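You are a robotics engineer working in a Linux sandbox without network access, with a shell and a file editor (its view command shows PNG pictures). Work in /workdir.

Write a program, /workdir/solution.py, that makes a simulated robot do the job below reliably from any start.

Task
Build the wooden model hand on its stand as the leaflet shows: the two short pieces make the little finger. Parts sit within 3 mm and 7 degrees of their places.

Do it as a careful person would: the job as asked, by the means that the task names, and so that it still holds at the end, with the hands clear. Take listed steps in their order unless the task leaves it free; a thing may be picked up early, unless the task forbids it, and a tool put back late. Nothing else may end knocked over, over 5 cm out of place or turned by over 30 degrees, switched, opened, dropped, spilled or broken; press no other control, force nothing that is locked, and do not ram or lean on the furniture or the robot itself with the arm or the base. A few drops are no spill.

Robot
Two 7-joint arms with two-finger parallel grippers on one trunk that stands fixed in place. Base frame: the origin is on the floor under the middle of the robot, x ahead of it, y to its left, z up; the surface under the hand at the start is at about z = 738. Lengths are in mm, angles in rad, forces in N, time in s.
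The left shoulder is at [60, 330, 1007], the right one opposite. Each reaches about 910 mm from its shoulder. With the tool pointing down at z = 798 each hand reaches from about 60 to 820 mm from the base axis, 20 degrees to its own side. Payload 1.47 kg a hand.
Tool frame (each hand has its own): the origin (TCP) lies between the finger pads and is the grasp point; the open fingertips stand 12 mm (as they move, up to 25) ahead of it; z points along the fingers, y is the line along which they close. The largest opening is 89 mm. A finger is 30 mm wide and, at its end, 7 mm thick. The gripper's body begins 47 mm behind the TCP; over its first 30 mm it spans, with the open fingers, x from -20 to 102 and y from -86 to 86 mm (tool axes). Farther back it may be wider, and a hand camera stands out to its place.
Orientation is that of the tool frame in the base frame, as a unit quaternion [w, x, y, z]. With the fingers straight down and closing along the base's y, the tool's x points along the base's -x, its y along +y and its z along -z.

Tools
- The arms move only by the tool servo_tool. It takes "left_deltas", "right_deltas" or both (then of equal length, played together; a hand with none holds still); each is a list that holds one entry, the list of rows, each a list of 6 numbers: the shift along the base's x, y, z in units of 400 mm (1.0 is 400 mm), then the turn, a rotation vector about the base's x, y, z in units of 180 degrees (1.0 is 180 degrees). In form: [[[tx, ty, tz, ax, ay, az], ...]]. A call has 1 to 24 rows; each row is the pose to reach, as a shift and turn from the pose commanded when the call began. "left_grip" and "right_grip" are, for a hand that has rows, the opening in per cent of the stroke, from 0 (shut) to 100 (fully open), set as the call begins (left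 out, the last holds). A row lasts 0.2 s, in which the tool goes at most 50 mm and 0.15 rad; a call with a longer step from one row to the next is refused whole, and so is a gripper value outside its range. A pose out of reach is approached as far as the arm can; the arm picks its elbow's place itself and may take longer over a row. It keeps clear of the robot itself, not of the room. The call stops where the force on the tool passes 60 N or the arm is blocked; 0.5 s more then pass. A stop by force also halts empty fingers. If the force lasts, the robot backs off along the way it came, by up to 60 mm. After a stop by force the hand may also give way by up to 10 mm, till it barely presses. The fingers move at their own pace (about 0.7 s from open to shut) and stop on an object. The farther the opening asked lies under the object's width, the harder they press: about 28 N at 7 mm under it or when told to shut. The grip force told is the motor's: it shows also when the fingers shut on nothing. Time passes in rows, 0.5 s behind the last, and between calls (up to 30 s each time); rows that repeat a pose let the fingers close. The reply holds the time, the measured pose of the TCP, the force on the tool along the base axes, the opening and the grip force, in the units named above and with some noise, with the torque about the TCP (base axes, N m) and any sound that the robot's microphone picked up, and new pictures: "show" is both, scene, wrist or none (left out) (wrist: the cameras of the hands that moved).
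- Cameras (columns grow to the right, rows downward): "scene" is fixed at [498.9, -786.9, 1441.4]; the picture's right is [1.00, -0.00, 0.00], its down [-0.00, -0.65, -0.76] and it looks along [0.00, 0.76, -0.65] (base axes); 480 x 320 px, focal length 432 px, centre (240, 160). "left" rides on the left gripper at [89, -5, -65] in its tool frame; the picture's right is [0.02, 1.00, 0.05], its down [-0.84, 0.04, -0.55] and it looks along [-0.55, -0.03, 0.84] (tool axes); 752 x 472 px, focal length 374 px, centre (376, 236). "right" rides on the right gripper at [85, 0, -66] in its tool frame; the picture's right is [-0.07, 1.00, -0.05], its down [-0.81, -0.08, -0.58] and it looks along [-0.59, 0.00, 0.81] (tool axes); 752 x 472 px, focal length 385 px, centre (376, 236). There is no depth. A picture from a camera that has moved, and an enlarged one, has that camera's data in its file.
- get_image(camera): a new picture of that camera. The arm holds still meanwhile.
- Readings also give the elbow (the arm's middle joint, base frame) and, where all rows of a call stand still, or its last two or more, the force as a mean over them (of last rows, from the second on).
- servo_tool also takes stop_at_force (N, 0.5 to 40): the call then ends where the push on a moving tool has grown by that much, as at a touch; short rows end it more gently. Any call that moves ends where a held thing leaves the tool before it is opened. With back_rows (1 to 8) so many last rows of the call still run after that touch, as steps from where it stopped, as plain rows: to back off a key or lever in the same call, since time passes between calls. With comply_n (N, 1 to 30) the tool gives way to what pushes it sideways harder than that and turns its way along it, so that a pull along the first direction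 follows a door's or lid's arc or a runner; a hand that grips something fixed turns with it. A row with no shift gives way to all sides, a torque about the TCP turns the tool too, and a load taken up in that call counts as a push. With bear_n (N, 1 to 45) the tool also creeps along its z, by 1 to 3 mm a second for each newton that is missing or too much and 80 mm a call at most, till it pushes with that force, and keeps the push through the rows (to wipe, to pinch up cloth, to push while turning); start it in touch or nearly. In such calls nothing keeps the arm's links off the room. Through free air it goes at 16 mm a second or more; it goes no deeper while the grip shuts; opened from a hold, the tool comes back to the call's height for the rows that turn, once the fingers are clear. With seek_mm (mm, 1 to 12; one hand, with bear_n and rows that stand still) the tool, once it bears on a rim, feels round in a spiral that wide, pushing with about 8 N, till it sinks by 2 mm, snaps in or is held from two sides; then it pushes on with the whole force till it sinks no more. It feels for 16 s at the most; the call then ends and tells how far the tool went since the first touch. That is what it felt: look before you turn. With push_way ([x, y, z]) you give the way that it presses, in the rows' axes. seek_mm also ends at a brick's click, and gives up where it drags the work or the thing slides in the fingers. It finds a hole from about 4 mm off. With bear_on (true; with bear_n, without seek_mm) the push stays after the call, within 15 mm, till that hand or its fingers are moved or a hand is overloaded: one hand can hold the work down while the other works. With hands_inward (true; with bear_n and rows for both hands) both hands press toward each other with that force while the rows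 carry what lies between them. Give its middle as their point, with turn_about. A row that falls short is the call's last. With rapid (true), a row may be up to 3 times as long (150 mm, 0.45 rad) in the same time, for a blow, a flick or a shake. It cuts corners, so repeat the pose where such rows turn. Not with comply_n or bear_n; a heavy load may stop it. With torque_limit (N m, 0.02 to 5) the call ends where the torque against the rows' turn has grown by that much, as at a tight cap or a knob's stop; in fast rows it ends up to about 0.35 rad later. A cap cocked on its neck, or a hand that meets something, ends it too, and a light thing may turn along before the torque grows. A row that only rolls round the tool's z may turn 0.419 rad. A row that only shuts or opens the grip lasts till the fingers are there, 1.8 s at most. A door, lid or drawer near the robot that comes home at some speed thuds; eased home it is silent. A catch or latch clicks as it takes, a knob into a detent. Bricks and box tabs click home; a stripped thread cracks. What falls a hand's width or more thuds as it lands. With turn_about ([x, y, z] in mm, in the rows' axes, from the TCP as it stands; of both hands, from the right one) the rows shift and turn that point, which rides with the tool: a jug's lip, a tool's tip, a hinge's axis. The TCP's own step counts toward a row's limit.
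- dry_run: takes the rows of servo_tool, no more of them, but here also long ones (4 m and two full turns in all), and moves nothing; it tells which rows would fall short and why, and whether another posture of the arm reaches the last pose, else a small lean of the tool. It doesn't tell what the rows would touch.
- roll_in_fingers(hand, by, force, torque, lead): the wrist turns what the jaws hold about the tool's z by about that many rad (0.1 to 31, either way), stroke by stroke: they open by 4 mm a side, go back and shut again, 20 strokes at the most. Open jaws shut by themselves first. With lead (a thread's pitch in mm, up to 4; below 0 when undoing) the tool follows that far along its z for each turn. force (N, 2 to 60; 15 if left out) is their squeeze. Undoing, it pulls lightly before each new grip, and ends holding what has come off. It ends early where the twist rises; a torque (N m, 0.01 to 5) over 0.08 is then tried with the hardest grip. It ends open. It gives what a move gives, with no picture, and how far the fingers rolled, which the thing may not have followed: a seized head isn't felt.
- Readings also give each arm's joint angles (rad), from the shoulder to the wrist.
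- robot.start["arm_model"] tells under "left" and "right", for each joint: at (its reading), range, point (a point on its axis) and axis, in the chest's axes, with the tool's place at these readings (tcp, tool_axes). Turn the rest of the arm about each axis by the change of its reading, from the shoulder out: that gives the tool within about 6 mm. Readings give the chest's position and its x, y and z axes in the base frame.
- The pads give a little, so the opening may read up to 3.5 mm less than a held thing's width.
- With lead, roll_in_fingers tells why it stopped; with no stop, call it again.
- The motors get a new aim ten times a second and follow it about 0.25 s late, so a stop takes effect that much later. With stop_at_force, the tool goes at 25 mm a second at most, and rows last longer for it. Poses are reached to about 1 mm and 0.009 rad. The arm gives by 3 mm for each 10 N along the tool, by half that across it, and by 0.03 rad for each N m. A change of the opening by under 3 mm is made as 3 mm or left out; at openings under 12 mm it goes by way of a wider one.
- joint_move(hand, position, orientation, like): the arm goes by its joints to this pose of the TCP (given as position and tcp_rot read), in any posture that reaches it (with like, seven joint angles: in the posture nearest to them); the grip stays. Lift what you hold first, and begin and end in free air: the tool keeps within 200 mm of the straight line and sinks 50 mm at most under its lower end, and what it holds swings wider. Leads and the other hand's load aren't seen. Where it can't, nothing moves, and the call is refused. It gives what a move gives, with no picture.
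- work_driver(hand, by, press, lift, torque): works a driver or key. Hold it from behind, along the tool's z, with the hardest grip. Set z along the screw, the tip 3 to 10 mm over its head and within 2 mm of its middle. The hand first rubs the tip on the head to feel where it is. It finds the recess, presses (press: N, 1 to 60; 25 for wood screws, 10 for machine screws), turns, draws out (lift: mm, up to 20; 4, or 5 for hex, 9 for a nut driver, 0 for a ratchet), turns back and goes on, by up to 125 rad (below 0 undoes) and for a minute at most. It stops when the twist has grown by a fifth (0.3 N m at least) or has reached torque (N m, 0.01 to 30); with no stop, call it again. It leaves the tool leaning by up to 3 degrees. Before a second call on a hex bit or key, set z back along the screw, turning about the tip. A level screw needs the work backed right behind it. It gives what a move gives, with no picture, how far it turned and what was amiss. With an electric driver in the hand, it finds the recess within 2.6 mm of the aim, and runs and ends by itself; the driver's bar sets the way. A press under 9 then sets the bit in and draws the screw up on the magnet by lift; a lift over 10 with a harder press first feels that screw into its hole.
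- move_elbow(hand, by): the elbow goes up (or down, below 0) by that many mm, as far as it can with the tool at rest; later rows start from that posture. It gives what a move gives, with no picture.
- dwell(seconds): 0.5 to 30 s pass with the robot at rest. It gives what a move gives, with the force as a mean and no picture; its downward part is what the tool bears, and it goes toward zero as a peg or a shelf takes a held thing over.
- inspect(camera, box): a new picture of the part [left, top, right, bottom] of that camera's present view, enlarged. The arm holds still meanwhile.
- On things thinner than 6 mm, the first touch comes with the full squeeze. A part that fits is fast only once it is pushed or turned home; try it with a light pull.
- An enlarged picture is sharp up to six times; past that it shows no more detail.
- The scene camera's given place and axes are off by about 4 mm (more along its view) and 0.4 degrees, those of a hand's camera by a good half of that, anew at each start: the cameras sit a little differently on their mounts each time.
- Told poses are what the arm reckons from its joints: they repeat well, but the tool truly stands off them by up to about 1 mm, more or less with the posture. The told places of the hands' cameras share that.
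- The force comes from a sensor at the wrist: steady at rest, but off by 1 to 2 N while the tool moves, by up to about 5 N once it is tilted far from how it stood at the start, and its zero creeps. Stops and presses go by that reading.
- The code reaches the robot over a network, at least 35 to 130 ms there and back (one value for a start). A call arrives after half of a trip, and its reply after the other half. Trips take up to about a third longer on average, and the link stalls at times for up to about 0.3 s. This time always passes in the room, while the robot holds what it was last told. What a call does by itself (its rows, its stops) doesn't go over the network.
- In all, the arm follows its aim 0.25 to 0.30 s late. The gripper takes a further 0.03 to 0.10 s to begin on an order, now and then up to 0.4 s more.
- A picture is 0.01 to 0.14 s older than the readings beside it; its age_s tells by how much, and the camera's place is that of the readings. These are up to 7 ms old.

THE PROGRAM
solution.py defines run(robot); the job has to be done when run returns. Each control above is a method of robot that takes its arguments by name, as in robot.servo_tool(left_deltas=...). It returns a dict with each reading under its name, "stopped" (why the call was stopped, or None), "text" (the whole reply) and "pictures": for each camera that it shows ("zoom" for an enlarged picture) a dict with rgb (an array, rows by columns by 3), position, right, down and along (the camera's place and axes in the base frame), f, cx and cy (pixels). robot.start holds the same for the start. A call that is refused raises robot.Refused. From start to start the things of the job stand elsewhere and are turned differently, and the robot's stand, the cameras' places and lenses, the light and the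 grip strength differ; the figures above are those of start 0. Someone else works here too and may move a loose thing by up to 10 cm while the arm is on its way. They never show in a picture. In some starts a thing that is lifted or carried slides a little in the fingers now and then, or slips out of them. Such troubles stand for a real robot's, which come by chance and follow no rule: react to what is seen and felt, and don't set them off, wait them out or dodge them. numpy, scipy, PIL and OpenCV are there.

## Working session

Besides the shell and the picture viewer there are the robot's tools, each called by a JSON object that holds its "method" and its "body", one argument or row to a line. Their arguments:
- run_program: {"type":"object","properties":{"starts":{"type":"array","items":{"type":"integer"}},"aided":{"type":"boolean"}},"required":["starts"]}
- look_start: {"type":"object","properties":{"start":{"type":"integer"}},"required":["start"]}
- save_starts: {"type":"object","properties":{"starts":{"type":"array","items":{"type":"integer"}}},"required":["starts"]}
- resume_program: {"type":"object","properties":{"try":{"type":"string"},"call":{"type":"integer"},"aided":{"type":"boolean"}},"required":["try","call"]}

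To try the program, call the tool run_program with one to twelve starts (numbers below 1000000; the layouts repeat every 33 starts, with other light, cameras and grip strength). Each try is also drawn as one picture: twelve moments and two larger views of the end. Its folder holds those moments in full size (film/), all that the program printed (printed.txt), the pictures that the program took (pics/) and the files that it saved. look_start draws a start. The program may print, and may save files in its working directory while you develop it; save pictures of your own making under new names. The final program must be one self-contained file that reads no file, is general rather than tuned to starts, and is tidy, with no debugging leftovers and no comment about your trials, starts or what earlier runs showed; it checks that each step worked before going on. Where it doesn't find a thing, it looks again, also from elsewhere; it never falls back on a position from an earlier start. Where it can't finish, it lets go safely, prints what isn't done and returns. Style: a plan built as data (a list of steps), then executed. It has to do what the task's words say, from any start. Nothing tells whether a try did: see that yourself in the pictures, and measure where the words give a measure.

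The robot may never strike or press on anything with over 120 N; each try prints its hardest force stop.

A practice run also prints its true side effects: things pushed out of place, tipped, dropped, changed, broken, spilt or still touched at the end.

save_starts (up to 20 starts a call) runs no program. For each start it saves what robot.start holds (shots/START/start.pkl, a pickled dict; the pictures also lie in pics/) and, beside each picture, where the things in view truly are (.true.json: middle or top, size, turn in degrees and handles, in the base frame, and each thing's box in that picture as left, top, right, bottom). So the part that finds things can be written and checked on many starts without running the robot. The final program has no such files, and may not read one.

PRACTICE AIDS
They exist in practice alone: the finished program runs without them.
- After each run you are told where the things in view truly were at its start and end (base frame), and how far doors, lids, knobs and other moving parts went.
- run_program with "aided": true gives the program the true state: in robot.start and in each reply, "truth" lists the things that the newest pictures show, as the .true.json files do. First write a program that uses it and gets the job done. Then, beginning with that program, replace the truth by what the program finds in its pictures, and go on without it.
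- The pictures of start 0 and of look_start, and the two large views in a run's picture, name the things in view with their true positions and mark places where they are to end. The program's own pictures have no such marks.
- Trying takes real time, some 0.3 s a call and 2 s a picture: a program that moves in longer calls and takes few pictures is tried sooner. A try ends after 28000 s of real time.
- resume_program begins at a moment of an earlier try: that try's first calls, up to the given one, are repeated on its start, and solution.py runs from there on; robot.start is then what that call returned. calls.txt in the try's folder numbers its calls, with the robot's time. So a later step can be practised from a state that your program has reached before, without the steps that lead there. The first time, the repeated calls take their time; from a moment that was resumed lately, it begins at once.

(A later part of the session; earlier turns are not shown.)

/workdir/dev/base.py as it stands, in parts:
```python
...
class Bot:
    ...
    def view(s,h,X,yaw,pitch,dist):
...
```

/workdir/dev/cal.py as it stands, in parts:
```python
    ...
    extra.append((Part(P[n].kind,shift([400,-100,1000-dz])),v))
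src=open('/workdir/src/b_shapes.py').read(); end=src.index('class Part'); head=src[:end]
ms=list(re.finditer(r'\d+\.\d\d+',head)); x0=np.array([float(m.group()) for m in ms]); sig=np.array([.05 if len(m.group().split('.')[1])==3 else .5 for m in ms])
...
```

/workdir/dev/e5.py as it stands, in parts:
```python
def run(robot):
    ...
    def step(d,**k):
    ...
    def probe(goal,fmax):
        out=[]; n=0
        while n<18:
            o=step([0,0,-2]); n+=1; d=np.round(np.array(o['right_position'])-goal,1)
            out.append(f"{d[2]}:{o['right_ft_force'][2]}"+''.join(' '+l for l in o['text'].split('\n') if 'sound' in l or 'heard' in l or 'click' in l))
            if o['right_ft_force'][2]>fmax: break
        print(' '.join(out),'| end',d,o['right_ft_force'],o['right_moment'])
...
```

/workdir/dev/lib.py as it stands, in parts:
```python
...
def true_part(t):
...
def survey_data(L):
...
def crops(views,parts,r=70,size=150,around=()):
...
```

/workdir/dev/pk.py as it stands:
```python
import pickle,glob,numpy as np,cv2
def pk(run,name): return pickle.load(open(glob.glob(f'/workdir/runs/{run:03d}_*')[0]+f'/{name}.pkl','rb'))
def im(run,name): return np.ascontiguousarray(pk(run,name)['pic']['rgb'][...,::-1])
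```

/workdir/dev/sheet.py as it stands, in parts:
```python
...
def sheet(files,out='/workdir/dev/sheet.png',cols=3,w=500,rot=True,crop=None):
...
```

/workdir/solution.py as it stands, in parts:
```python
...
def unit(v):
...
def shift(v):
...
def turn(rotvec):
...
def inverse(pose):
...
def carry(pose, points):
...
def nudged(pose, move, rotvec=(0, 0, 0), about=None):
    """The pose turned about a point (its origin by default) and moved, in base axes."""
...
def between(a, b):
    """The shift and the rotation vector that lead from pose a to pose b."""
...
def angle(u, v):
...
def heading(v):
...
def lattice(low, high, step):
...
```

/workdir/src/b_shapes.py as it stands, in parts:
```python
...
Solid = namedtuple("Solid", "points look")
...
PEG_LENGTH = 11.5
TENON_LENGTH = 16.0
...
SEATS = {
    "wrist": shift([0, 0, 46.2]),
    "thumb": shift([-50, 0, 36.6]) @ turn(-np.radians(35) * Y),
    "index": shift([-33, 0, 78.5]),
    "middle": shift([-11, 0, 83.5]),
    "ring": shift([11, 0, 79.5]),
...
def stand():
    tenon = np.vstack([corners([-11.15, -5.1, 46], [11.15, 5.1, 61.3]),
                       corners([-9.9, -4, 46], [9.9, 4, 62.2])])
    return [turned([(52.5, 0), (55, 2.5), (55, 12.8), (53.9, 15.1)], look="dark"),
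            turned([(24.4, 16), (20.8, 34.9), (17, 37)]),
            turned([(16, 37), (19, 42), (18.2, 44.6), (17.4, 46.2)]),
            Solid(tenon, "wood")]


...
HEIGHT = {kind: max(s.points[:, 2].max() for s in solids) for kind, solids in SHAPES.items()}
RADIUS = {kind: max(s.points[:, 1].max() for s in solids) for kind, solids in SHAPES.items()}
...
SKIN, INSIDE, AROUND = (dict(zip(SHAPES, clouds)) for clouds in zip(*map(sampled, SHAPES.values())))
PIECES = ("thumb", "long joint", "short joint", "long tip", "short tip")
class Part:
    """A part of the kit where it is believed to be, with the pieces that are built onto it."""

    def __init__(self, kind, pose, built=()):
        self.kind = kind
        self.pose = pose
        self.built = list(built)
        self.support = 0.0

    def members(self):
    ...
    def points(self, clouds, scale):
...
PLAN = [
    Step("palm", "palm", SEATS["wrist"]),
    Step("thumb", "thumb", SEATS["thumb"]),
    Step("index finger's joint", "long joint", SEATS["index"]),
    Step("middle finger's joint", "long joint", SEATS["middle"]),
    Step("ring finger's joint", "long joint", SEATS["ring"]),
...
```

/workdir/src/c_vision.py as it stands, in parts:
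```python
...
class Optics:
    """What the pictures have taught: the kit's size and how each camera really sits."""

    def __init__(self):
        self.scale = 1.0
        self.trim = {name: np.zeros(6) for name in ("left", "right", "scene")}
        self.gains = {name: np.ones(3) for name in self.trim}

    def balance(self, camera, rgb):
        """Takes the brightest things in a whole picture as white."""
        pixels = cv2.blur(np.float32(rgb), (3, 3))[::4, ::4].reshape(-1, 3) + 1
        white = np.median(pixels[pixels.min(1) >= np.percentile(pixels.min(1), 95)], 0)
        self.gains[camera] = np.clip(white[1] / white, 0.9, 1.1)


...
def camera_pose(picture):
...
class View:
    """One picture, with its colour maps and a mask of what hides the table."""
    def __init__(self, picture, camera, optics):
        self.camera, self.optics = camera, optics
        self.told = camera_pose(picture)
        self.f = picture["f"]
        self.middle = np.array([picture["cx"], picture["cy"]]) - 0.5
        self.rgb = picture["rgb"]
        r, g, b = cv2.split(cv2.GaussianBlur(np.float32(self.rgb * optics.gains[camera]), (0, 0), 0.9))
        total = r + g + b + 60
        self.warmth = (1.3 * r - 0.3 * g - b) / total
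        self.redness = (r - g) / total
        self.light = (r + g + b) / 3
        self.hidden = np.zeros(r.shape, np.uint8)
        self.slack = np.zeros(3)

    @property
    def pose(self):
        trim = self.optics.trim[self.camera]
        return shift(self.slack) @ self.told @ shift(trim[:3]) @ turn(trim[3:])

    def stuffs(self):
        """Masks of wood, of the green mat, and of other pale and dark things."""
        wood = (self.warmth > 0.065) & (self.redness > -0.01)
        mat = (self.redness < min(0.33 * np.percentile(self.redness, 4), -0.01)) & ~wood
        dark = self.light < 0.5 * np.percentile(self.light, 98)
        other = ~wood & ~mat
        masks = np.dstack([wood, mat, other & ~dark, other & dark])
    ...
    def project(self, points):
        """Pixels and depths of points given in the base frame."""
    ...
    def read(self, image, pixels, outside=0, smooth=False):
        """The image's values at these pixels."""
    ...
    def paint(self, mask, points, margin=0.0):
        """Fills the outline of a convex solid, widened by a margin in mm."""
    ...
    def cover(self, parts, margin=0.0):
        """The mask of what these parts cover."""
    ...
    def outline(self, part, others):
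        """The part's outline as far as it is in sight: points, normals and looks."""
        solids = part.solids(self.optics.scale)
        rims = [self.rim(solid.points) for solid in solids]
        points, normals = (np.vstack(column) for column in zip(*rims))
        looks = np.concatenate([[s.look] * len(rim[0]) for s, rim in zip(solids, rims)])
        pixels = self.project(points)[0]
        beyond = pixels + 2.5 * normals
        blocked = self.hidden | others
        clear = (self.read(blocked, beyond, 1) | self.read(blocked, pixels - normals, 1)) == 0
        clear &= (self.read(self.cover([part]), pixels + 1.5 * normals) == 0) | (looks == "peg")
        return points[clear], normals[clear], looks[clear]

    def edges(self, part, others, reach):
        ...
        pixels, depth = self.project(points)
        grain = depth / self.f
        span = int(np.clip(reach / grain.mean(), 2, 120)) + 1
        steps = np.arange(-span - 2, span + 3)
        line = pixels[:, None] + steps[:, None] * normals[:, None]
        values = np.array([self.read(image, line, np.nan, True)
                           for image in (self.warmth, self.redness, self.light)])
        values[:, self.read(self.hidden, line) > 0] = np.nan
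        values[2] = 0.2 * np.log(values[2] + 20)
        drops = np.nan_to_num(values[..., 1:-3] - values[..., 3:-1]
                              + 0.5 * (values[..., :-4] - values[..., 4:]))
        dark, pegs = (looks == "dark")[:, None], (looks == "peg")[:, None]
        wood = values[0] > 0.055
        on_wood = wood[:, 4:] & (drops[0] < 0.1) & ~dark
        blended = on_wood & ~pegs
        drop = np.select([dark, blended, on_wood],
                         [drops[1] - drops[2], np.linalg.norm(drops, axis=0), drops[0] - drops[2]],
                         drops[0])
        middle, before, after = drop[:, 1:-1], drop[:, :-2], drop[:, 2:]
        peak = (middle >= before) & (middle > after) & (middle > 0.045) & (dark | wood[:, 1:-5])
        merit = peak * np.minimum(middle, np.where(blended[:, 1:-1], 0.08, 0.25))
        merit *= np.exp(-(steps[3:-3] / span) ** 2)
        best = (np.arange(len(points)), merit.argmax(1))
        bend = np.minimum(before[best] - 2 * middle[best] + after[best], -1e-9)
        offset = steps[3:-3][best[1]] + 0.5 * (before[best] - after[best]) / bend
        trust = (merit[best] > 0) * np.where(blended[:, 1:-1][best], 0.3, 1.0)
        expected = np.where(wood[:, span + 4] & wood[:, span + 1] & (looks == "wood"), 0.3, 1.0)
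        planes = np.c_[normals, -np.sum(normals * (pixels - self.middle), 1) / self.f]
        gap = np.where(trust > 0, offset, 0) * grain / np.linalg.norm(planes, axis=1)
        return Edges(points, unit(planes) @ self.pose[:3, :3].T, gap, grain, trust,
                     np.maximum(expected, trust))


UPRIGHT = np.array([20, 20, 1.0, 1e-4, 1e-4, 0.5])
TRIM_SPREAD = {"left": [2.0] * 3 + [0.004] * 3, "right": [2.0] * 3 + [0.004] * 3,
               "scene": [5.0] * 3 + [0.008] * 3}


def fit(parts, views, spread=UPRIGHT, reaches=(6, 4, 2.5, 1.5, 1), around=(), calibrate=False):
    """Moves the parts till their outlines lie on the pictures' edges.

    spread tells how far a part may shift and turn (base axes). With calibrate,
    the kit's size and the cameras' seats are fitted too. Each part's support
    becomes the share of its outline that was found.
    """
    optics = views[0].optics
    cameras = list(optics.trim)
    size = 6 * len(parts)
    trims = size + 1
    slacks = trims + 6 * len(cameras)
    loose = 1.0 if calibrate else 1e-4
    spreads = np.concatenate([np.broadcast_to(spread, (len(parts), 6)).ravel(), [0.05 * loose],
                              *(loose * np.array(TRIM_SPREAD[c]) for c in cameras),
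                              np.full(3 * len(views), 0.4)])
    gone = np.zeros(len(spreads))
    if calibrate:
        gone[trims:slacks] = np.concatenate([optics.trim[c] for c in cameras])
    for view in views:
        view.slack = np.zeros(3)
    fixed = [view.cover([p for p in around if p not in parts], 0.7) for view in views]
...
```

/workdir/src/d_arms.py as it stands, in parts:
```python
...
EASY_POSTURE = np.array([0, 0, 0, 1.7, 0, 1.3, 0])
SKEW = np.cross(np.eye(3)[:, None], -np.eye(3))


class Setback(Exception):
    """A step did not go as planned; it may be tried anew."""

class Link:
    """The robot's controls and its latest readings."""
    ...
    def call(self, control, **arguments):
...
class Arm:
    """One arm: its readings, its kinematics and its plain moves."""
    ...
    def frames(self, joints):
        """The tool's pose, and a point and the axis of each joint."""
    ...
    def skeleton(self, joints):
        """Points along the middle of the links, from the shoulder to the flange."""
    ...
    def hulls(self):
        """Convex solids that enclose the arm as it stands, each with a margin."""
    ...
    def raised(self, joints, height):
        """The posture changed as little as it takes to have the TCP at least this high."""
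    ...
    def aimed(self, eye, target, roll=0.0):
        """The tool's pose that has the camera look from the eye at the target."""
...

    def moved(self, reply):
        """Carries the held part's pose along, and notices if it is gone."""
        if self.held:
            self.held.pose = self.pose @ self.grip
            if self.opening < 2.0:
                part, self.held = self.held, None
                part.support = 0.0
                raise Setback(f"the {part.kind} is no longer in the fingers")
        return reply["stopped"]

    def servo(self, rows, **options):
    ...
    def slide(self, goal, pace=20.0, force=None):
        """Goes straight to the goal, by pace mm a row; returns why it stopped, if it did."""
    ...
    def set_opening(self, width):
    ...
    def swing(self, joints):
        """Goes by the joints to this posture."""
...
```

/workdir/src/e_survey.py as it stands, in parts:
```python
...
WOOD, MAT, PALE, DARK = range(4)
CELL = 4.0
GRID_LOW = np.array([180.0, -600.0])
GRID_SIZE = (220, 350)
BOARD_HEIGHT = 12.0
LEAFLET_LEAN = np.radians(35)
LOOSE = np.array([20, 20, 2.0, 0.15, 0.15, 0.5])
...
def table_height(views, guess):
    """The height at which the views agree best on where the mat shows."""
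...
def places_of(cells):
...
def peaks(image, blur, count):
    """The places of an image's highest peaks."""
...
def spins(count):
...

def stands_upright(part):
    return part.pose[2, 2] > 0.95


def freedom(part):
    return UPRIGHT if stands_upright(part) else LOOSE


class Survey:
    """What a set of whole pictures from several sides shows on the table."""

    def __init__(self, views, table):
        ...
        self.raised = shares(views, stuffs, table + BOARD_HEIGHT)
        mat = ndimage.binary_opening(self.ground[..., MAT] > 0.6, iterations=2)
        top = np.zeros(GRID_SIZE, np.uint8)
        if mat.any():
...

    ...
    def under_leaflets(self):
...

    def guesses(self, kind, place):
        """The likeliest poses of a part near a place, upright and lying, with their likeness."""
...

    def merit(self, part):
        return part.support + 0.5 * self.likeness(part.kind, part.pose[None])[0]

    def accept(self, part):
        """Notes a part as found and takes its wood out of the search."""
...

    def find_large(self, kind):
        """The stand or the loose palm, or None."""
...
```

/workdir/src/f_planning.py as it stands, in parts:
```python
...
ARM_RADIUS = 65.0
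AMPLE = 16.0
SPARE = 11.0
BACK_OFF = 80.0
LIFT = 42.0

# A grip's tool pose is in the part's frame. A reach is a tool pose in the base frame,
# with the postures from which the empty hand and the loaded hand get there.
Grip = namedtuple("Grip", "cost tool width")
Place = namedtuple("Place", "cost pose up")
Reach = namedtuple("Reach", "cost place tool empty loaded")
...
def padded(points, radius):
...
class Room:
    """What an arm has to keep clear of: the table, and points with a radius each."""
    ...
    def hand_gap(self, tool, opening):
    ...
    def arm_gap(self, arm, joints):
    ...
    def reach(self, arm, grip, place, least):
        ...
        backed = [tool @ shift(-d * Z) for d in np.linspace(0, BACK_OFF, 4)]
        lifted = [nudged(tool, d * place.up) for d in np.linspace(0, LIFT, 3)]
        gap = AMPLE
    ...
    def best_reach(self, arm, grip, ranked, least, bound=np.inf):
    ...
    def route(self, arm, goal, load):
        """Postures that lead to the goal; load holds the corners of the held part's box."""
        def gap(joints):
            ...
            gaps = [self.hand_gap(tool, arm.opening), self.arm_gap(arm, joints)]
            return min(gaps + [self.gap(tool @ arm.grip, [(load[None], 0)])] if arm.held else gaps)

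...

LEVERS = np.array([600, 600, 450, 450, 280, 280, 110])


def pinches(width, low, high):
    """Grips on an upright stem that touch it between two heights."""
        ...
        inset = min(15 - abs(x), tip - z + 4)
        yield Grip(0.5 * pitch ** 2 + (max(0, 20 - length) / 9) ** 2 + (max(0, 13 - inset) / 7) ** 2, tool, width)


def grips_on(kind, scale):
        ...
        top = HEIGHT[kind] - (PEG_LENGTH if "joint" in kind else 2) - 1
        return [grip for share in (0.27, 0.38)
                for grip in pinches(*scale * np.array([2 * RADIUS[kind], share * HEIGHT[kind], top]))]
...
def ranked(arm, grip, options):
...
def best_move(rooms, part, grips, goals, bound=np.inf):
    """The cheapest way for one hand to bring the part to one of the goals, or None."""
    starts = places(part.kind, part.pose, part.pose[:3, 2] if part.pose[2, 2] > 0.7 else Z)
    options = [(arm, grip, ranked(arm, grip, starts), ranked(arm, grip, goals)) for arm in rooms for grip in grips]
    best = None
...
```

View /workdir/dev/sheet.png

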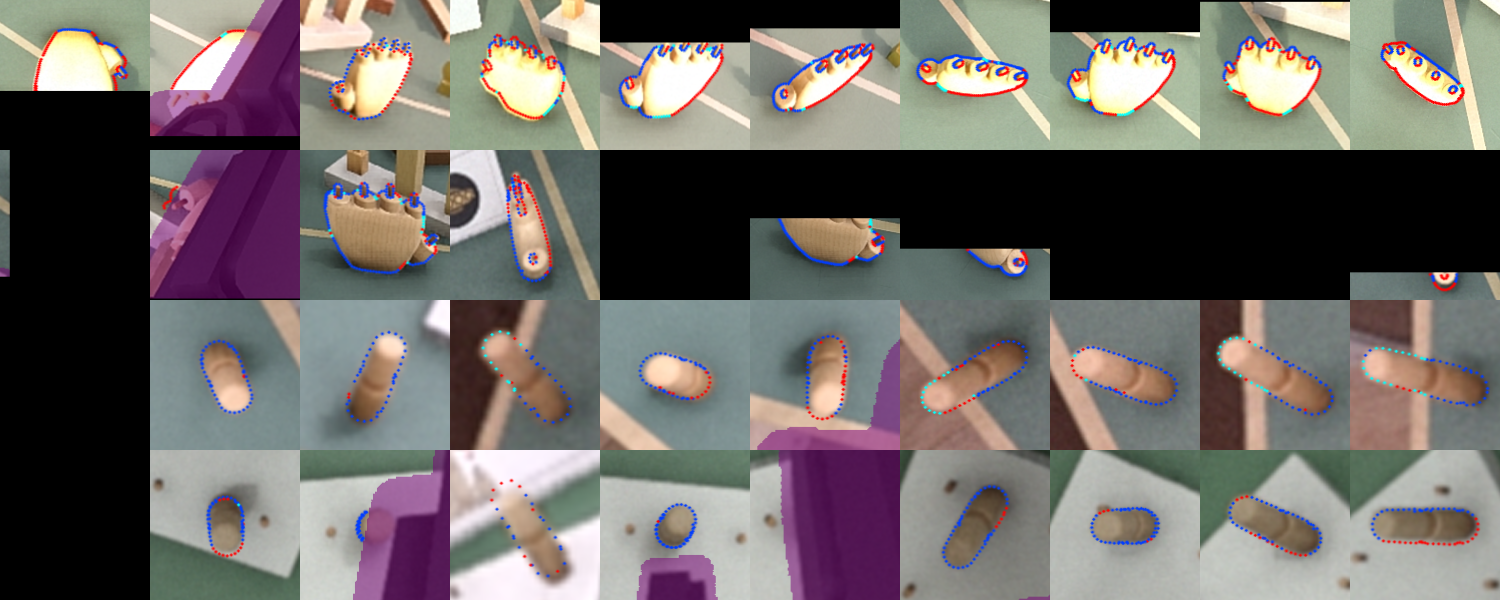

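```bash
cd /workdir && python3 - <<'E'
p='src/c_vision.py'; s=open(p).read()
s=s.replace('''        self.slack = np.zeros(3)

    @property
    def pose(self):''','''        self.slack = np.zeros(3)
        self.doubt = 0.4
        self.mend_glare()

    def mend_glare(self):
        """Gives overexposed patches the colour of wood where wood surrounds them."""
        patches, count = ndimage.label((cv2.blur(self.rgb[..., 0], (3, 3)) > 240) & (self.warmth < 0.09))
        borders = cv2.dilate(np.float32(patches), None) * (patches == 0)
        wooden = ndimage.sum((self.warmth >= 0.09) - 0.35, borders, np.arange(count + 1)) > 0
        self.warmth[wooden[patches] & (patches > 0)] = 0.12

    @property
    def pose(self):''')
s=s.replace('''np.full(3 * len(views), 0.4)])''','''np.repeat([view.doubt for view in views], 3)])''')
s=s.replace('''        on_wood = wood[:, 4:] & (drops[0] < 0.1) & ~dark
''','''        on_wood = (drops[0] < np.where(wood[:, 4:], 0.1, 0.06)) & ~dark
''')
s=s.replace('''(dark | wood[:, 1:-5])''','''(dark | (values[0, :, 1:-5] > 0.04))''')
open(p,'w').write(s)
E
cat > /tmp/d1.py <<'E'
exec(open('/workdir/dev/lib.py').read())
ims=[]
for L,name,near in ((3,'wooden palm',None),(0,'long fingertip',16),(9,'long fingertip',485),(1,'short fingertip',None),(18,'short fingertip',None)):
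    views,T,arms=survey_data(L); hv=[v for v in views if v.camera!='scene']; op=hv[0].optics
    op.scale=[t for t in T if 'palm' in t['name']][0]['size'][2]/95
    t=[t for t in T if t['name']==name and near in(None,t['centre'][1])][0]; tp=true_part(t)
    fit([tp],hv,UPRIGHT,(5,3,2,2)); print(L,tp.support,op.gains)
    ims+=crops(hv,[tp],80 if 'palm' in name else 36,150)
sheet(ims,cols=10,w=150,rot=False)
E
python3 /tmp/d1.py
```

```text
3 0.494037207923168 {'left': array([0.94, 1.  , 1.  ], dtype=float32), 'right': array([1.  , 1.  , 1.02], dtype=float32), 'scene': array([0.95, 1.  , 0.98], dtype=float32)}
0 0.5545847123499906 {'left': array([1., 1., 1.], dtype=float32), 'right': array([0.91, 1.  , 0.94], dtype=float32), 'scene': array([0.95, 1.  , 0.96], dtype=float32)}
9 0.6771828640799995 {'left': array([1.03, 1.  , 1.02], dtype=float32), 'right': array([1., 1., 1.], dtype=float32), 'scene': array([1., 1., 1.], dtype=float32)}
1 0.4998819465224616 {'left': array([1., 1., 1.], dtype=float32), 'right': array([0.99, 1.  , 0.98], dtype=float32), 'scene': array([0.91, 1.  , 1.05], dtype=float32)}
18 0.615467328713593 {'left': array([0.94, 1.  , 1.02], dtype=float32), 'right': array([1.  , 1.  , 0.98], dtype=float32), 'scene': array([1., 1., 1.], dtype=float32)}
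```

View /workdir/dev/sheet.png

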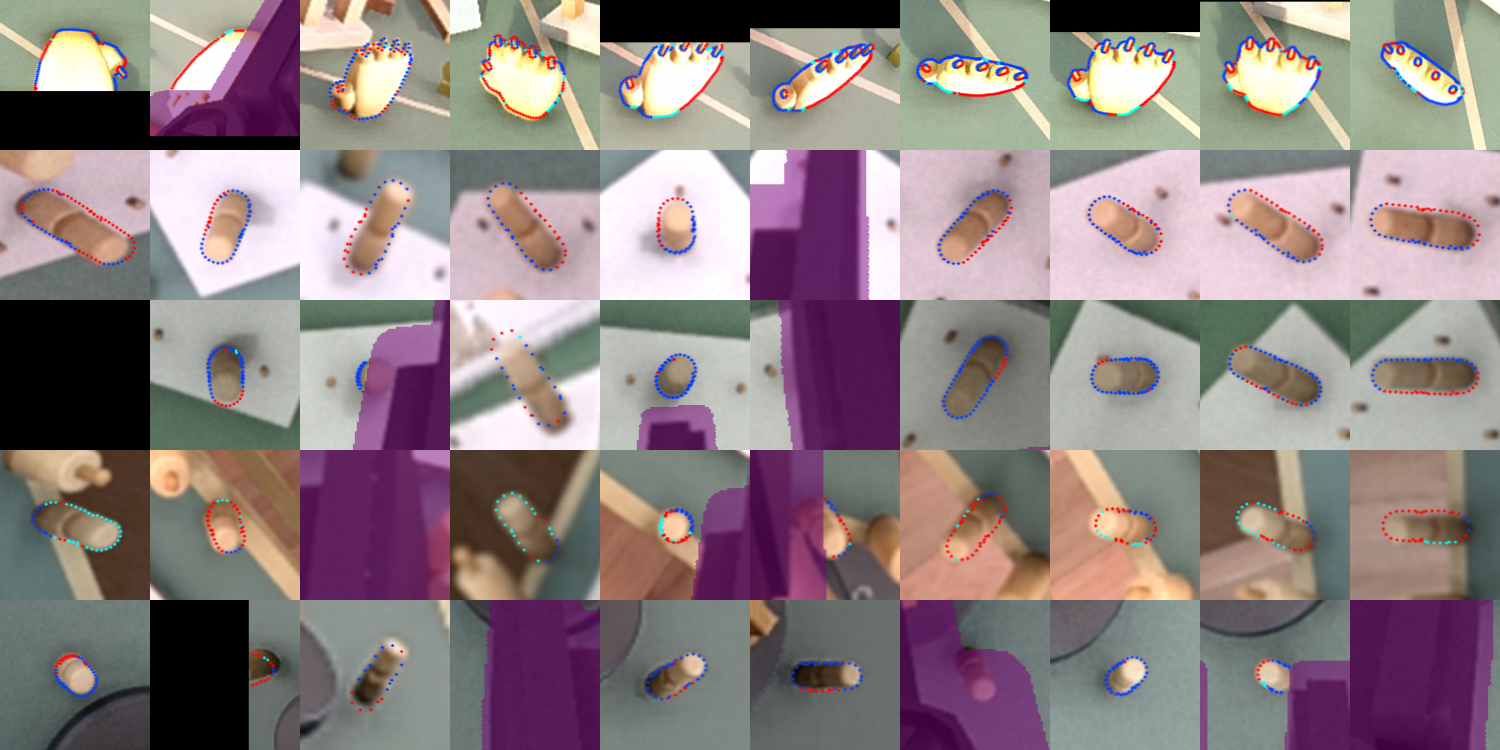

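```bash
cd /workdir && python3 - <<'E'
p='src/c_vision.py'; s=open(p).read()
a=s.index("        values[2] = 0.2 * np.log(values[2] + 20)"); b=s.index("        planes = np.c_[normals")
s=s[:a]+'''        warmth, redness, light = values[0], values[1], values[2] + 20
        colour = np.array([warmth * light, 1.5 * redness * light, 0.2 * light])
        change = np.linalg.norm(colour[..., 1:-3] - colour[..., 3:-1]
                                + 0.5 * (colour[..., :-4] - colour[..., 4:]), axis=0)
        middle, before, after = change[:, 1:-1], change[:, :-2], change[:, 2:]
        warmer, redder, lighter = (v[:, 1:-5] - v[:, 5:-1] for v in (warmth, redness, 0.2 * np.log(light)))
        wood = warmth > 0.055
        dark, pegs = (looks == "dark")[:, None], (looks == "peg")[:, None] & wood[:, 5:-1]
        cue = np.select([dark, pegs], [redder - lighter, warmer - lighter], warmer)
        contrast = middle / light[:, 3:-3]
        peak = (middle >= before) & (middle > after) & (contrast > 0.045)
        peak &= np.where(dark | pegs, cue > 0.02, (warmth[:, 1:-5] > 0.04) | (light[:, 1:-5] > 250))
        merit = np.where(peak, np.minimum(contrast, 0.1) + np.clip(cue, 0, 0.15), 0)
        best = (np.arange(len(points)), np.argmax(merit * np.exp(-(steps[3:-3] / span) ** 2), 1))
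        bend = np.minimum(before[best] - 2 * middle[best] + after[best], -1e-9)
        offset = steps[3:-3][best[1]] + 0.5 * (before[best] - after[best]) / bend
        trust = np.where(merit[best] > 0, np.clip(cue[best] / 0.06, 0.3, 1), 0)
        expected = np.where(wood[:, span + 5] & wood[:, span] & (looks == "wood"), 0.3, 1.0)
'''+s[b:]
s=s.replace("(self.warmth >= 0.09) - 0.35","(self.warmth >= 0.09) - 0.22")
open(p,'w').write(s)
E
python3 /tmp/d1.py
```

```text
3 0.5312548687546244 {'left': array([0.94, 1.  , 1.  ], dtype=float32), 'right': array([1.  , 1.  , 1.02], dtype=float32), 'scene': array([0.95, 1.  , 0.98], dtype=float32)}
0 0.7052536741580535 {'left': array([1., 1., 1.], dtype=float32), 'right': array([0.91, 1.  , 0.94], dtype=float32), 'scene': array([0.95, 1.  , 0.96], dtype=float32)}
9 0.8291208826243348 {'left': array([1.03, 1.  , 1.02], dtype=float32), 'right': array([1., 1., 1.], dtype=float32), 'scene': array([1., 1., 1.], dtype=float32)}
1 0.519496088787808 {'left': array([1., 1., 1.], dtype=float32), 'right': array([0.99, 1.  , 0.98], dtype=float32), 'scene': array([0.91, 1.  , 1.05], dtype=float32)}
18 0.7642591047127533 {'left': array([0.94, 1.  , 1.02], dtype=float32), 'right': array([1.  , 1.  , 0.98], dtype=float32), 'scene': array([1., 1., 1.], dtype=float32)}
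```

View /workdir/dev/sheet.png

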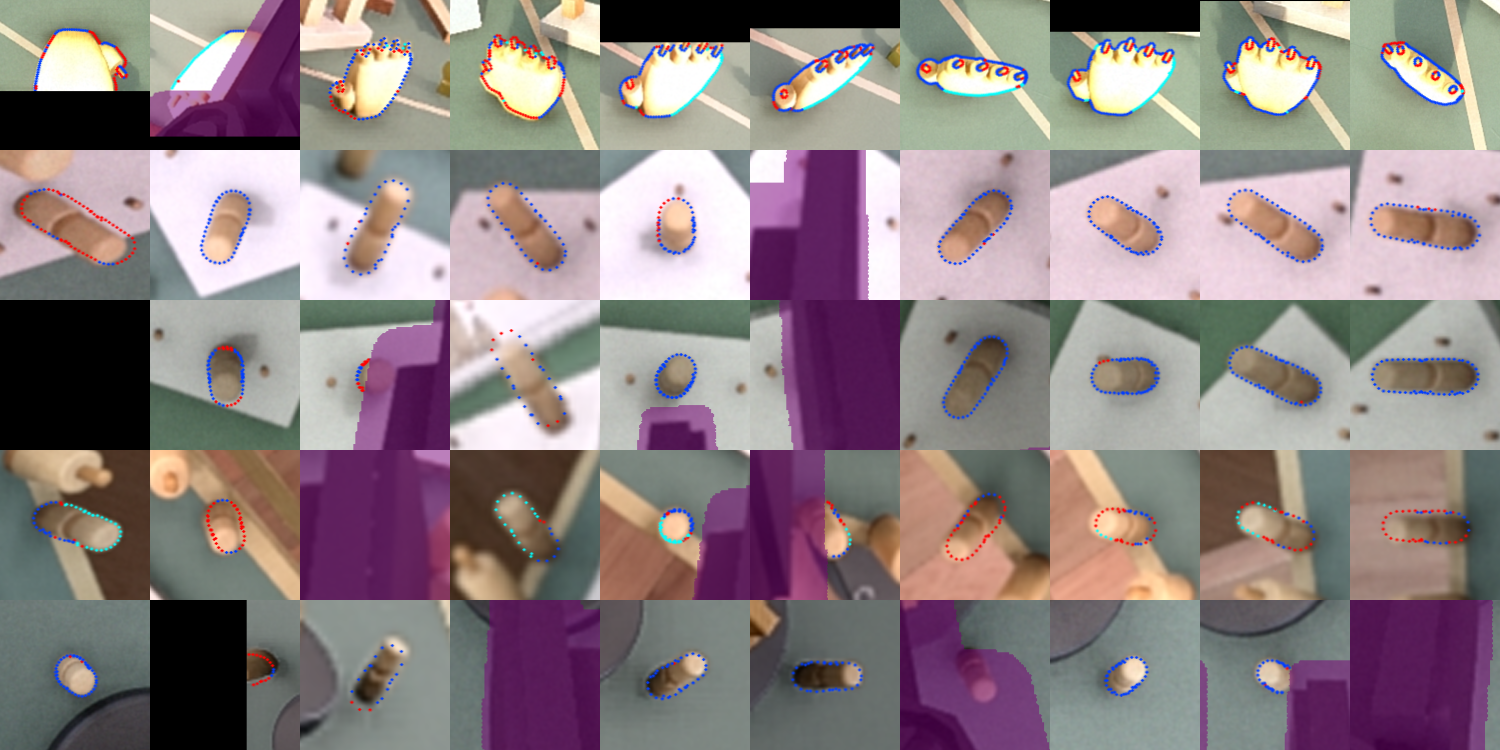

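```bash
cd /workdir
python3 dev/t2.py $(seq 0 16) > /tmp/a 2>&1 & python3 dev/t2.py $(seq 17 32) > /tmp/b 2>&1; wait; cat /tmp/a /tmp/b
```

```text
L 0 ds -0.004 sup 0.34 0.42 [0.4, 1.2] min 1.26 margin 0.20 phantom 0.96 err 1.1 t 22
L 1 NO PALM
L 2 ds -0.000 sup 0.83 0.74 [1.5, 1.0] min 1.17 margin 0.15 phantom 0.92 err 1.3 t 22
L 3 NO PALM
L 4 ds -0.005 sup 0.32 0.29 [0.7, 2.1] min 1.25 margin 0.14 phantom 0.89 err 1.7 t 23
L 5 ds -0.003 sup 0.76 0.76 [1.4, 1.7] min 1.03 margin 0.17 phantom 0.90 err 2.2 t 19
L 6 ds +0.006 sup 0.76 0.68 [0.8, 0.6] min 1.29 margin 0.28 phantom 0.87 err 2.0 t 20
L 7 ds -0.003 sup 0.31 0.37 [1.1, 2.3] min 1.29 margin 0.20 phantom 0.94 err 2.5 t 21
L 8 ds -0.000 sup 0.29 0.27 [1.2, 1.6] min 1.21 margin 0.25 phantom 0.98 err 2.5 t 20
L 9 ds -0.000 sup 0.65 0.63 [0.4, 0.7] min 1.21 margin 0.27 phantom 0.87 err 1.0 t 21 ('short fingertip', [434.0, 352.0, 739.0], 'short tip', 6, [(1.0, 'short tip'), (0.89, 'short joint'), (0.66, 'long joint')])
L10 ds -0.008 sup 0.54 0.63 [2.5, 2.1] min 1.25 margin 0.21 phantom 1.01 err 2.6 t 20
L11 ds -0.002 sup 0.42 0.27 [0.7, 1.4] min 1.20 margin 0.23 phantom 0.94 err 0.8 t 20
L12 ds +0.001 sup 0.39 0.49 [1.8, 0.7] min 1.23 margin 0.10 phantom 0.95 err 1.5 t 23
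L13 ds -0.003 sup 0.33 0.42 [0.4, 0.7] min 1.24 margin 0.20 phantom 0.87 err 2.3 t 23
L14 ds -0.004 sup 0.34 0.49 [0.4, 0.4] min 1.14 margin 0.26 phantom 0.85 err 1.0 t 21
L15 ds +0.003 sup 0.68 0.76 [1.2, 1.5] min 1.24 margin 0.17 phantom 0.86 err 1.6 t 20
L16 ds +0.005 sup 0.24 0.30 [0.7, 1.4] min 1.29 margin 0.20 phantom 0.95 err 1.2 t 21
L17 ds +0.001 sup 0.76 0.59 [0.7, 0.7] min 1.31 margin 0.23 phantom 0.89 err 1.4 t 23
L18 ds +0.005 sup 0.43 0.40 [0.8, 1.6] min 1.22 margin 0.23 phantom 0.90 err 0.9 t 20 ('long finger joint', [316.0, 91.0, 757.0], 'long tip', 58, [(1.02, 'long tip'), (0.82, 'thumb'), (0.73, 'short tip')])
L19 ds -0.002 sup 0.22 0.28 [0.5, 0.8] min 1.33 margin 0.20 phantom 0.89 err 1.1 t 18
L20 ds -0.004 sup 0.60 0.60 [0.8, 1.1] min 1.34 margin 0.20 phantom 0.97 err 1.8 t 22 ('long finger joint', [280.0, 208.0, 753.0], 'short tip', 123, [])
L21 ds +0.001 sup 0.35 0.30 [0.9, 0.9] min 1.03 margin 0.20 phantom 0.85 err 1.7 t 22 ('long fingertip', [415.0, 363.0, 761.0], 'long tip', 185, [(0.8, 'short tip'), (0.72, 'thumb'), (0.68, 'short joint')]) ('short fingertip', [388.0, 327.0, 755.0], 'short tip', 178, [])
L22 ds +0.004 sup 0.34 0.50 [0.6, 0.7] min 1.32 margin 0.29 phantom 0.89 err 1.0 t 20
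L23 ds +0.000 sup 0.49 0.54 [0.3, 0.8] min 1.13 margin 0.18 phantom 0.94 err 2.1 t 21
L24 ds +0.001 sup 0.58 0.70 [0.5, 1.4] min 1.29 margin 0.23 phantom 0.92 err 2.0 t 21 ('long finger joint', [341.0, 213.0, 769.0], 'long joint', 55, [(0.95, 'long tip'), (0.7, 'thumb'), (0.6, 'long joint')])
L25 ds -0.004 sup 0.82 0.80 [1.2, 1.7] min 1.28 margin 0.24 phantom 0.80 err 2.2 t 19
L26 ds +0.001 sup 0.28 0.37 [0.9, 1.2] min 1.19 margin 0.24 phantom 0.69 err 1.0 t 17
L27 ds -0.002 sup 0.68 0.64 [0.7, 0.8] min 1.16 margin 0.21 phantom 0.87 err 1.4 t 20
L28 ds -0.001 sup 0.36 0.42 [1.0, 1.5] min 1.33 margin 0.23 phantom 0.95 err 1.3 t 21
L29 ds -0.003 sup 0.35 0.32 [0.7, 0.7] min 1.17 margin 0.16 phantom 1.04 err 1.1 t 23
L30 ds +0.005 sup 0.73 0.66 [0.7, 1.0] min 1.29 margin 0.20 phantom 0.96 err 2.3 t 21
L 31 NO PALM
L32 ds -0.007 sup 0.61 0.68 [1.2, 0.9] min 1.27 margin 0.16 phantom 0.89 err 1.6 t 22
```

```bash
cd /workdir && python3 - <<'E'
p='src/b_shapes.py'; s=open(p).read()
s=s.replace('Solid(tenon, "wood")','Solid(tenon, "tenon")'); open(p,'w').write(s)
p='src/c_vision.py'; s=open(p).read()
s=s.replace('''== 0) | (looks == "peg")''','''== 0) | np.isin(looks, ("peg", "tenon"))''')
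s=s.replace("around=(), calibrate=False):","around=(), calibrate=()):")
s=s.replace('''    spread tells how far a part may shift and turn (base axes). With calibrate,
    the kit's size and the cameras' seats are fitted too. Each part's support
    becomes the share of its outline that was found.
''','''    spread tells how far a part may shift and turn (base axes). calibrate names what
    else is fitted: the kit's "scale" and the seats of cameras. Each part's support
    becomes the share of its outline that was found.
''')
s=s.replace('''    loose = 1.0 if calibrate else 1e-4
    spreads = np.concatenate([np.broadcast_to(spread, (len(parts), 6)).ravel(), [0.05 * loose],
                              *(loose * np.array(TRIM_SPREAD[c]) for c in cameras),
''','''    spreads = np.concatenate([np.broadcast_to(spread, (len(parts), 6)).ravel(),
                              *(np.multiply(OPTICS_SPREAD[name], 1 if name in calibrate else 1e-4)
                                for name in ("scale", *cameras)),
''')
s=s.replace('''    if calibrate:
        gone[trims:slacks] = np.concatenate([optics.trim[c] for c in cameras])
''','''    gone[trims:slacks] = np.concatenate([optics.trim[c] * (c in calibrate) for c in cameras])
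''')
s=s.replace('''TRIM_SPREAD = {"left": [2.0] * 3 + [0.004] * 3, "right": [2.0] * 3 + [0.004] * 3,
               "scene": [5.0] * 3 + [0.008] * 3}''','''OPTICS_SPREAD = {"scale": [0.05], "left": [2.0] * 3 + [0.004] * 3, "right": [2.0] * 3 + [0.004] * 3,
                 "scene": [5.0] * 3 + [0.008] * 3}''')
open(p,'w').write(s)

p='src/d_arms.py'; s=open(p).read()
s=s.replace('''            self.held.pose = self.pose @ self.grip
            if self.opening < 2.0:
                part, self.held = self.held, None
                part.support = 0.0
''','''            self.held.pose = self.pose @ inverse(self.grip.tool)
            if self.opening < 0.4 * self.grip.width:
                part, self.held = self.held, None
''')
s=s.replace('''    def moved(self, reply):''','''    def hold(self, part, width):
        self.held, self.grip = part, Grip(0, inverse(part.pose) @ self.pose, width)

    def moved(self, reply):''')
s=s.replace('''SKEW = np.cross(np.eye(3)[:, None], -np.eye(3))
''','''SKEW = np.cross(np.eye(3)[:, None], -np.eye(3))

# A grip's tool pose is given in the frame of the part.
Grip = namedtuple("Grip", "cost tool width")
''')
open(p,'w').write(s)

p='src/f_planning.py'; s=open(p).read()
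s=s.replace('''# A grip's tool pose is in the part's frame. A reach is a tool pose in the base frame,
# with the postures from which the empty hand and the loaded hand get there.
Grip = namedtuple("Grip", "cost tool width")
''','''# A reach is the tool's pose at a place, with the postures from which the empty hand
# and the loaded hand get there.
''')
s=s.replace("LIFT = 42.0\n","LIFT = 80.0\nLEVERS = np.array([600, 600, 450, 450, 280, 280, 110])\n").replace('''LEVERS = np.array([600, 600, 450, 450, 280, 280, 110])


def pinches''','def pinches')
s=s.replace("np.linspace(0, LIFT, 3)","np.linspace(0, LIFT, 4)").replace("self.gap(tool @ arm.grip,","self.gap(tool @ inverse(arm.grip.tool),")
s=s.replace("for share in (0.27, 0.38)","for share in (0.38, 0.27, 0.58)")
s=s.replace('''        yield Grip(0.5 * pitch ** 2 + (max(0, 20 - length) / 9) ** 2 + (max(0, 13 - inset) / 7) ** 2, tool, width)
''','''        if length > 5:
            weakness = (max(0, 20 - length) / 9) ** 2 + (max(0, 13 - inset) / 7) ** 2
            yield Grip(0.5 * pitch ** 2 + weakness, tool, width)
''')
s=s.replace('''    starts = places(part.kind, part.pose, part.pose[:3, 2] if part.pose[2, 2] > 0.7 else Z)
''','''    axis = part.pose[:3, 2]
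    starts = places(part.kind, part.pose, axis if axis[2] > 0.7 else Z)
    if part.kind in PIECES and abs(axis[2]) < 0.7:
        starts = [Place(0, part.pose @ turn(heading(-part.pose[2]) * Z), Z)]
''')
open(p,'w').write(s)

p='src/e_survey.py'; s=open(p).read()
a=s.index("    def guesses(self, kind, place):"); b=s.index("    def merit(self, part):")
s=s[:a]+'''    def likeliest(self, kind, place, levels, rests):
        offsets = lattice([-2, -2], [2, 2], 1) * (2 if kind in PIECES else 5)
        spots = [shift([*place + offset, self.table + level]) for offset in offsets for level in levels]
        poses = (np.array(spots)[:, None] @ np.array(rests)).reshape(-1, 4, 4)
        likeness = self.likeness(kind, poses)
        return poses[likeness.argmax()], likeness.max()

    def guesses(self, kind, place, levels):
        """The likeliest poses of a part near a place, upright or lying, and their likeness."""
        scale = self.optics.scale
        large = kind not in PIECES
        lying = [shift(RADIUS[kind] * scale * Z) @ turn(side * np.pi / 2 * X)
                 @ shift(-HEIGHT[kind] * scale / 2 * Z) for side in ((1, -1) if large else (1,))]
        rests = spins(24 if large else 1)
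        if kind != "stand":
            rests += [spin @ rest for spin in spins(24) for rest in lying]
        pose, likeness = self.likeliest(kind, place, levels, rests)
        if large or pose[2, 2] < 0.5:
            return [pose, nudged(pose, 0 * Z, np.pi * Z, Part(kind, pose).middle(scale))], likeness
        return [shift([*pose[:2, 3], self.table + level]) for level in levels], likeness

    def levels_at(self, place):
        """The heights above the table on which a piece may rest: its own, and that of the board."""
        row, column = np.int32((place - GRID_LOW) / CELL)
        below = self.plain[max(row - 4, 0):row + 5, max(column - 4, 0):column + 5]
        return [0, BOARD_HEIGHT * self.optics.scale][:1 + (below.mean() > 0.25)]

    def match(self, kind, poses, close_ups=(), built=()):
        """The part at that one of the poses which fits the pictures best."""
        tries = [Part(kind, pose, built) for pose in poses]
        near = [p for p in self.parts if np.linalg.norm(p.pose[:3, 3] - poses[0][:3, 3]) < 160]
        for part in tries:
            fit([part], [*self.views, *close_ups], freedom(part), (5, 3, 2, 2), near)
            part.merit = part.support + 0.5 * self.likeness(kind, part.pose[None])[0]
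        return max(tries, key=merit)

'''+s[s.index("    def accept(self, part):"):s.index("    def find_large(self, kind):")]+'''    def stand_places(self):
        """Where wood stands in the middle of a plain ring."""
        ring = np.abs(np.hypot(*np.indices((25, 25)) - 12) * CELL - 40) < 6
        ringed = ndimage.percentile_filter(self.plain, 30, footprint=ring)
        return self.bulks(self.wood[..., 2:16].mean(2) * ringed)

    def bulks(self, column):
        return peaks((column - ndimage.gaussian_filter(column, 40 / CELL)) * self.top, 12, 12)

    def find_large(self, kind, places, level=0.0, built=()):
        """The stand or the palm at one of these places."""
        guesses = sorted((self.guesses(kind, place, [level]) for place in places), key=lambda g: -g[1])
        found = [self.match(kind, poses, built=built) for poses, likeness in guesses[:4] if likeness > 0.15]
        if not found or max(map(merit, found)) < 0.45:
            raise Setback(f"the {kind} is not in sight")
        return self.match(kind, [max(found, key=merit).pose], built=built)

    def find_pieces(self, wanted, close_ups, mistakes):
        """Accepts as many of the wanted pieces as can be made out; doubtful ones get close-ups."""
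        scale, wanted, found = self.optics.scale, list(wanted), []

        def readings(place, margin, extra=()):
            guesses = {kind: self.guesses(kind, place, self.levels_at(place)) for kind in sorted(set(wanted))}
            enough = max([0.5] + [likeness for _, likeness in guesses.values()]) - margin
            parts = [self.match(kind, poses, extra) for kind, (poses, likeness) in guesses.items()
                     if likeness > enough]
            for part in parts:
                part.merit -= 0.12 * sum(part.kind == old.kind and overlap(part, old) for old in mistakes)
            return parts

        def overlap(a, b):
            return np.linalg.norm((a.middle(scale) - b.middle(scale))[:2]) < 13

        def take(tries, enough):
            for part in sorted(tries, key=merit, reverse=True):
                if part.merit > enough and part.kind in wanted and not any(overlap(part, p) for p in found):
                    self.accept(part)
                    wanted.remove(part.kind)
                    found.append(part)

        column = self.wood[..., 2:12].mean(2) + self.wood[..., 2:4].mean(2) / 2
        places = peaks((column - ndimage.grey_opening(column, 9)) * self.top, 4, 30)
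        tries = [readings(place, 0.2) for place in places]
        take(sum(tries, []), 1.12)
        doubtful = [(max(map(merit, parts)), tuple(place)) for place, parts in zip(places, tries)
                    if parts and wanted and not any(overlap(parts[0], p) for p in found)]
        take([part for _, place in sorted(doubtful, reverse=True)[:len(wanted) + 2]
              for part in readings(np.array(place), 0.45, close_ups(np.r_[place, self.table + 25], 45))], 0.7)
        return found

    def clutter(self):
        """Points, each with a radius, on all that is no part of the kit."""
        places = places_of(np.dstack(np.indices(GRID_SIZE)))
        open_top = self.inland & ~self.under_leaflets()
        boards = ndimage.binary_opening((self.plain > 0.6) & (self.raised[..., MAT] < 0.15), iterations=2) & self.top
        heights = np.where(ndimage.binary_erosion(boards, iterations=3), 17.5, 11.0) * self.optics.scale
        clouds = [padded(np.c_[places[boards], self.table + heights[boards]], 2.0)]
        for part in self.parts:
            skin = np.ones(GRID_SIZE, bool)
            skin[tuple(np.int32((part.points(SKIN, self.optics.scale)[:, :2] - GRID_LOW) / CELL + 0.5).T)] = False
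            open_top &= ndimage.distance_transform_edt(skin) * CELL > 14
        wood = ndimage.maximum_filter(self.wood, (1, 1, 3))[..., 4:] > 0.45
        heights = CELL * (3 + np.cumprod(wood, 2).sum(2)) * open_top
        heights[heights > 80] += 40
        for height in np.arange(14, heights.max(), 6.0):
            clouds.append(padded(np.insert(places[heights > height], 2, self.table + height, 1), 4.0))
        for middle, back, right, half in self.leaflets:
            across, up = lattice([-half, 0], [half, 285], 15).T
            sheet = middle + np.outer(across, right) + np.outer(up * np.tan(LEAFLET_LEAN) + 6, back)
            clouds.append(padded(np.c_[sheet, self.table + up], 13.0))
        for middle, back, right, _ in self.leaflets[:1]:
            across, up = lattice([-800, 0], [800, 800], 60).T
            clouds.append(padded(np.c_[middle + np.outer(across, right) + 245 * back, self.table + up], 45.0))
        return np.vstack(clouds)

    def free_spots(self):
        """Places on the bare mat, the handiest first."""
        bare = (self.ground[..., MAT] > 0.5) & ~self.under_leaflets()
        space = np.minimum(ndimage.distance_transform_edt(bare) * CELL, 80)
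        places = places_of(np.dstack(np.indices(GRID_SIZE)))
        worth = np.where(space > 40, space - 0.2 * np.linalg.norm(places - [480, 0], axis=2), -np.inf)
        spots = []
        while len(spots) < 5 and np.isfinite(worth.max()):
            spots.append(places.reshape(-1, 2)[worth.argmax()])
            worth[np.linalg.norm(places - spots[-1], axis=2) < 90] = -np.inf
        return [np.r_[spot, self.table] for spot in spots]


'''
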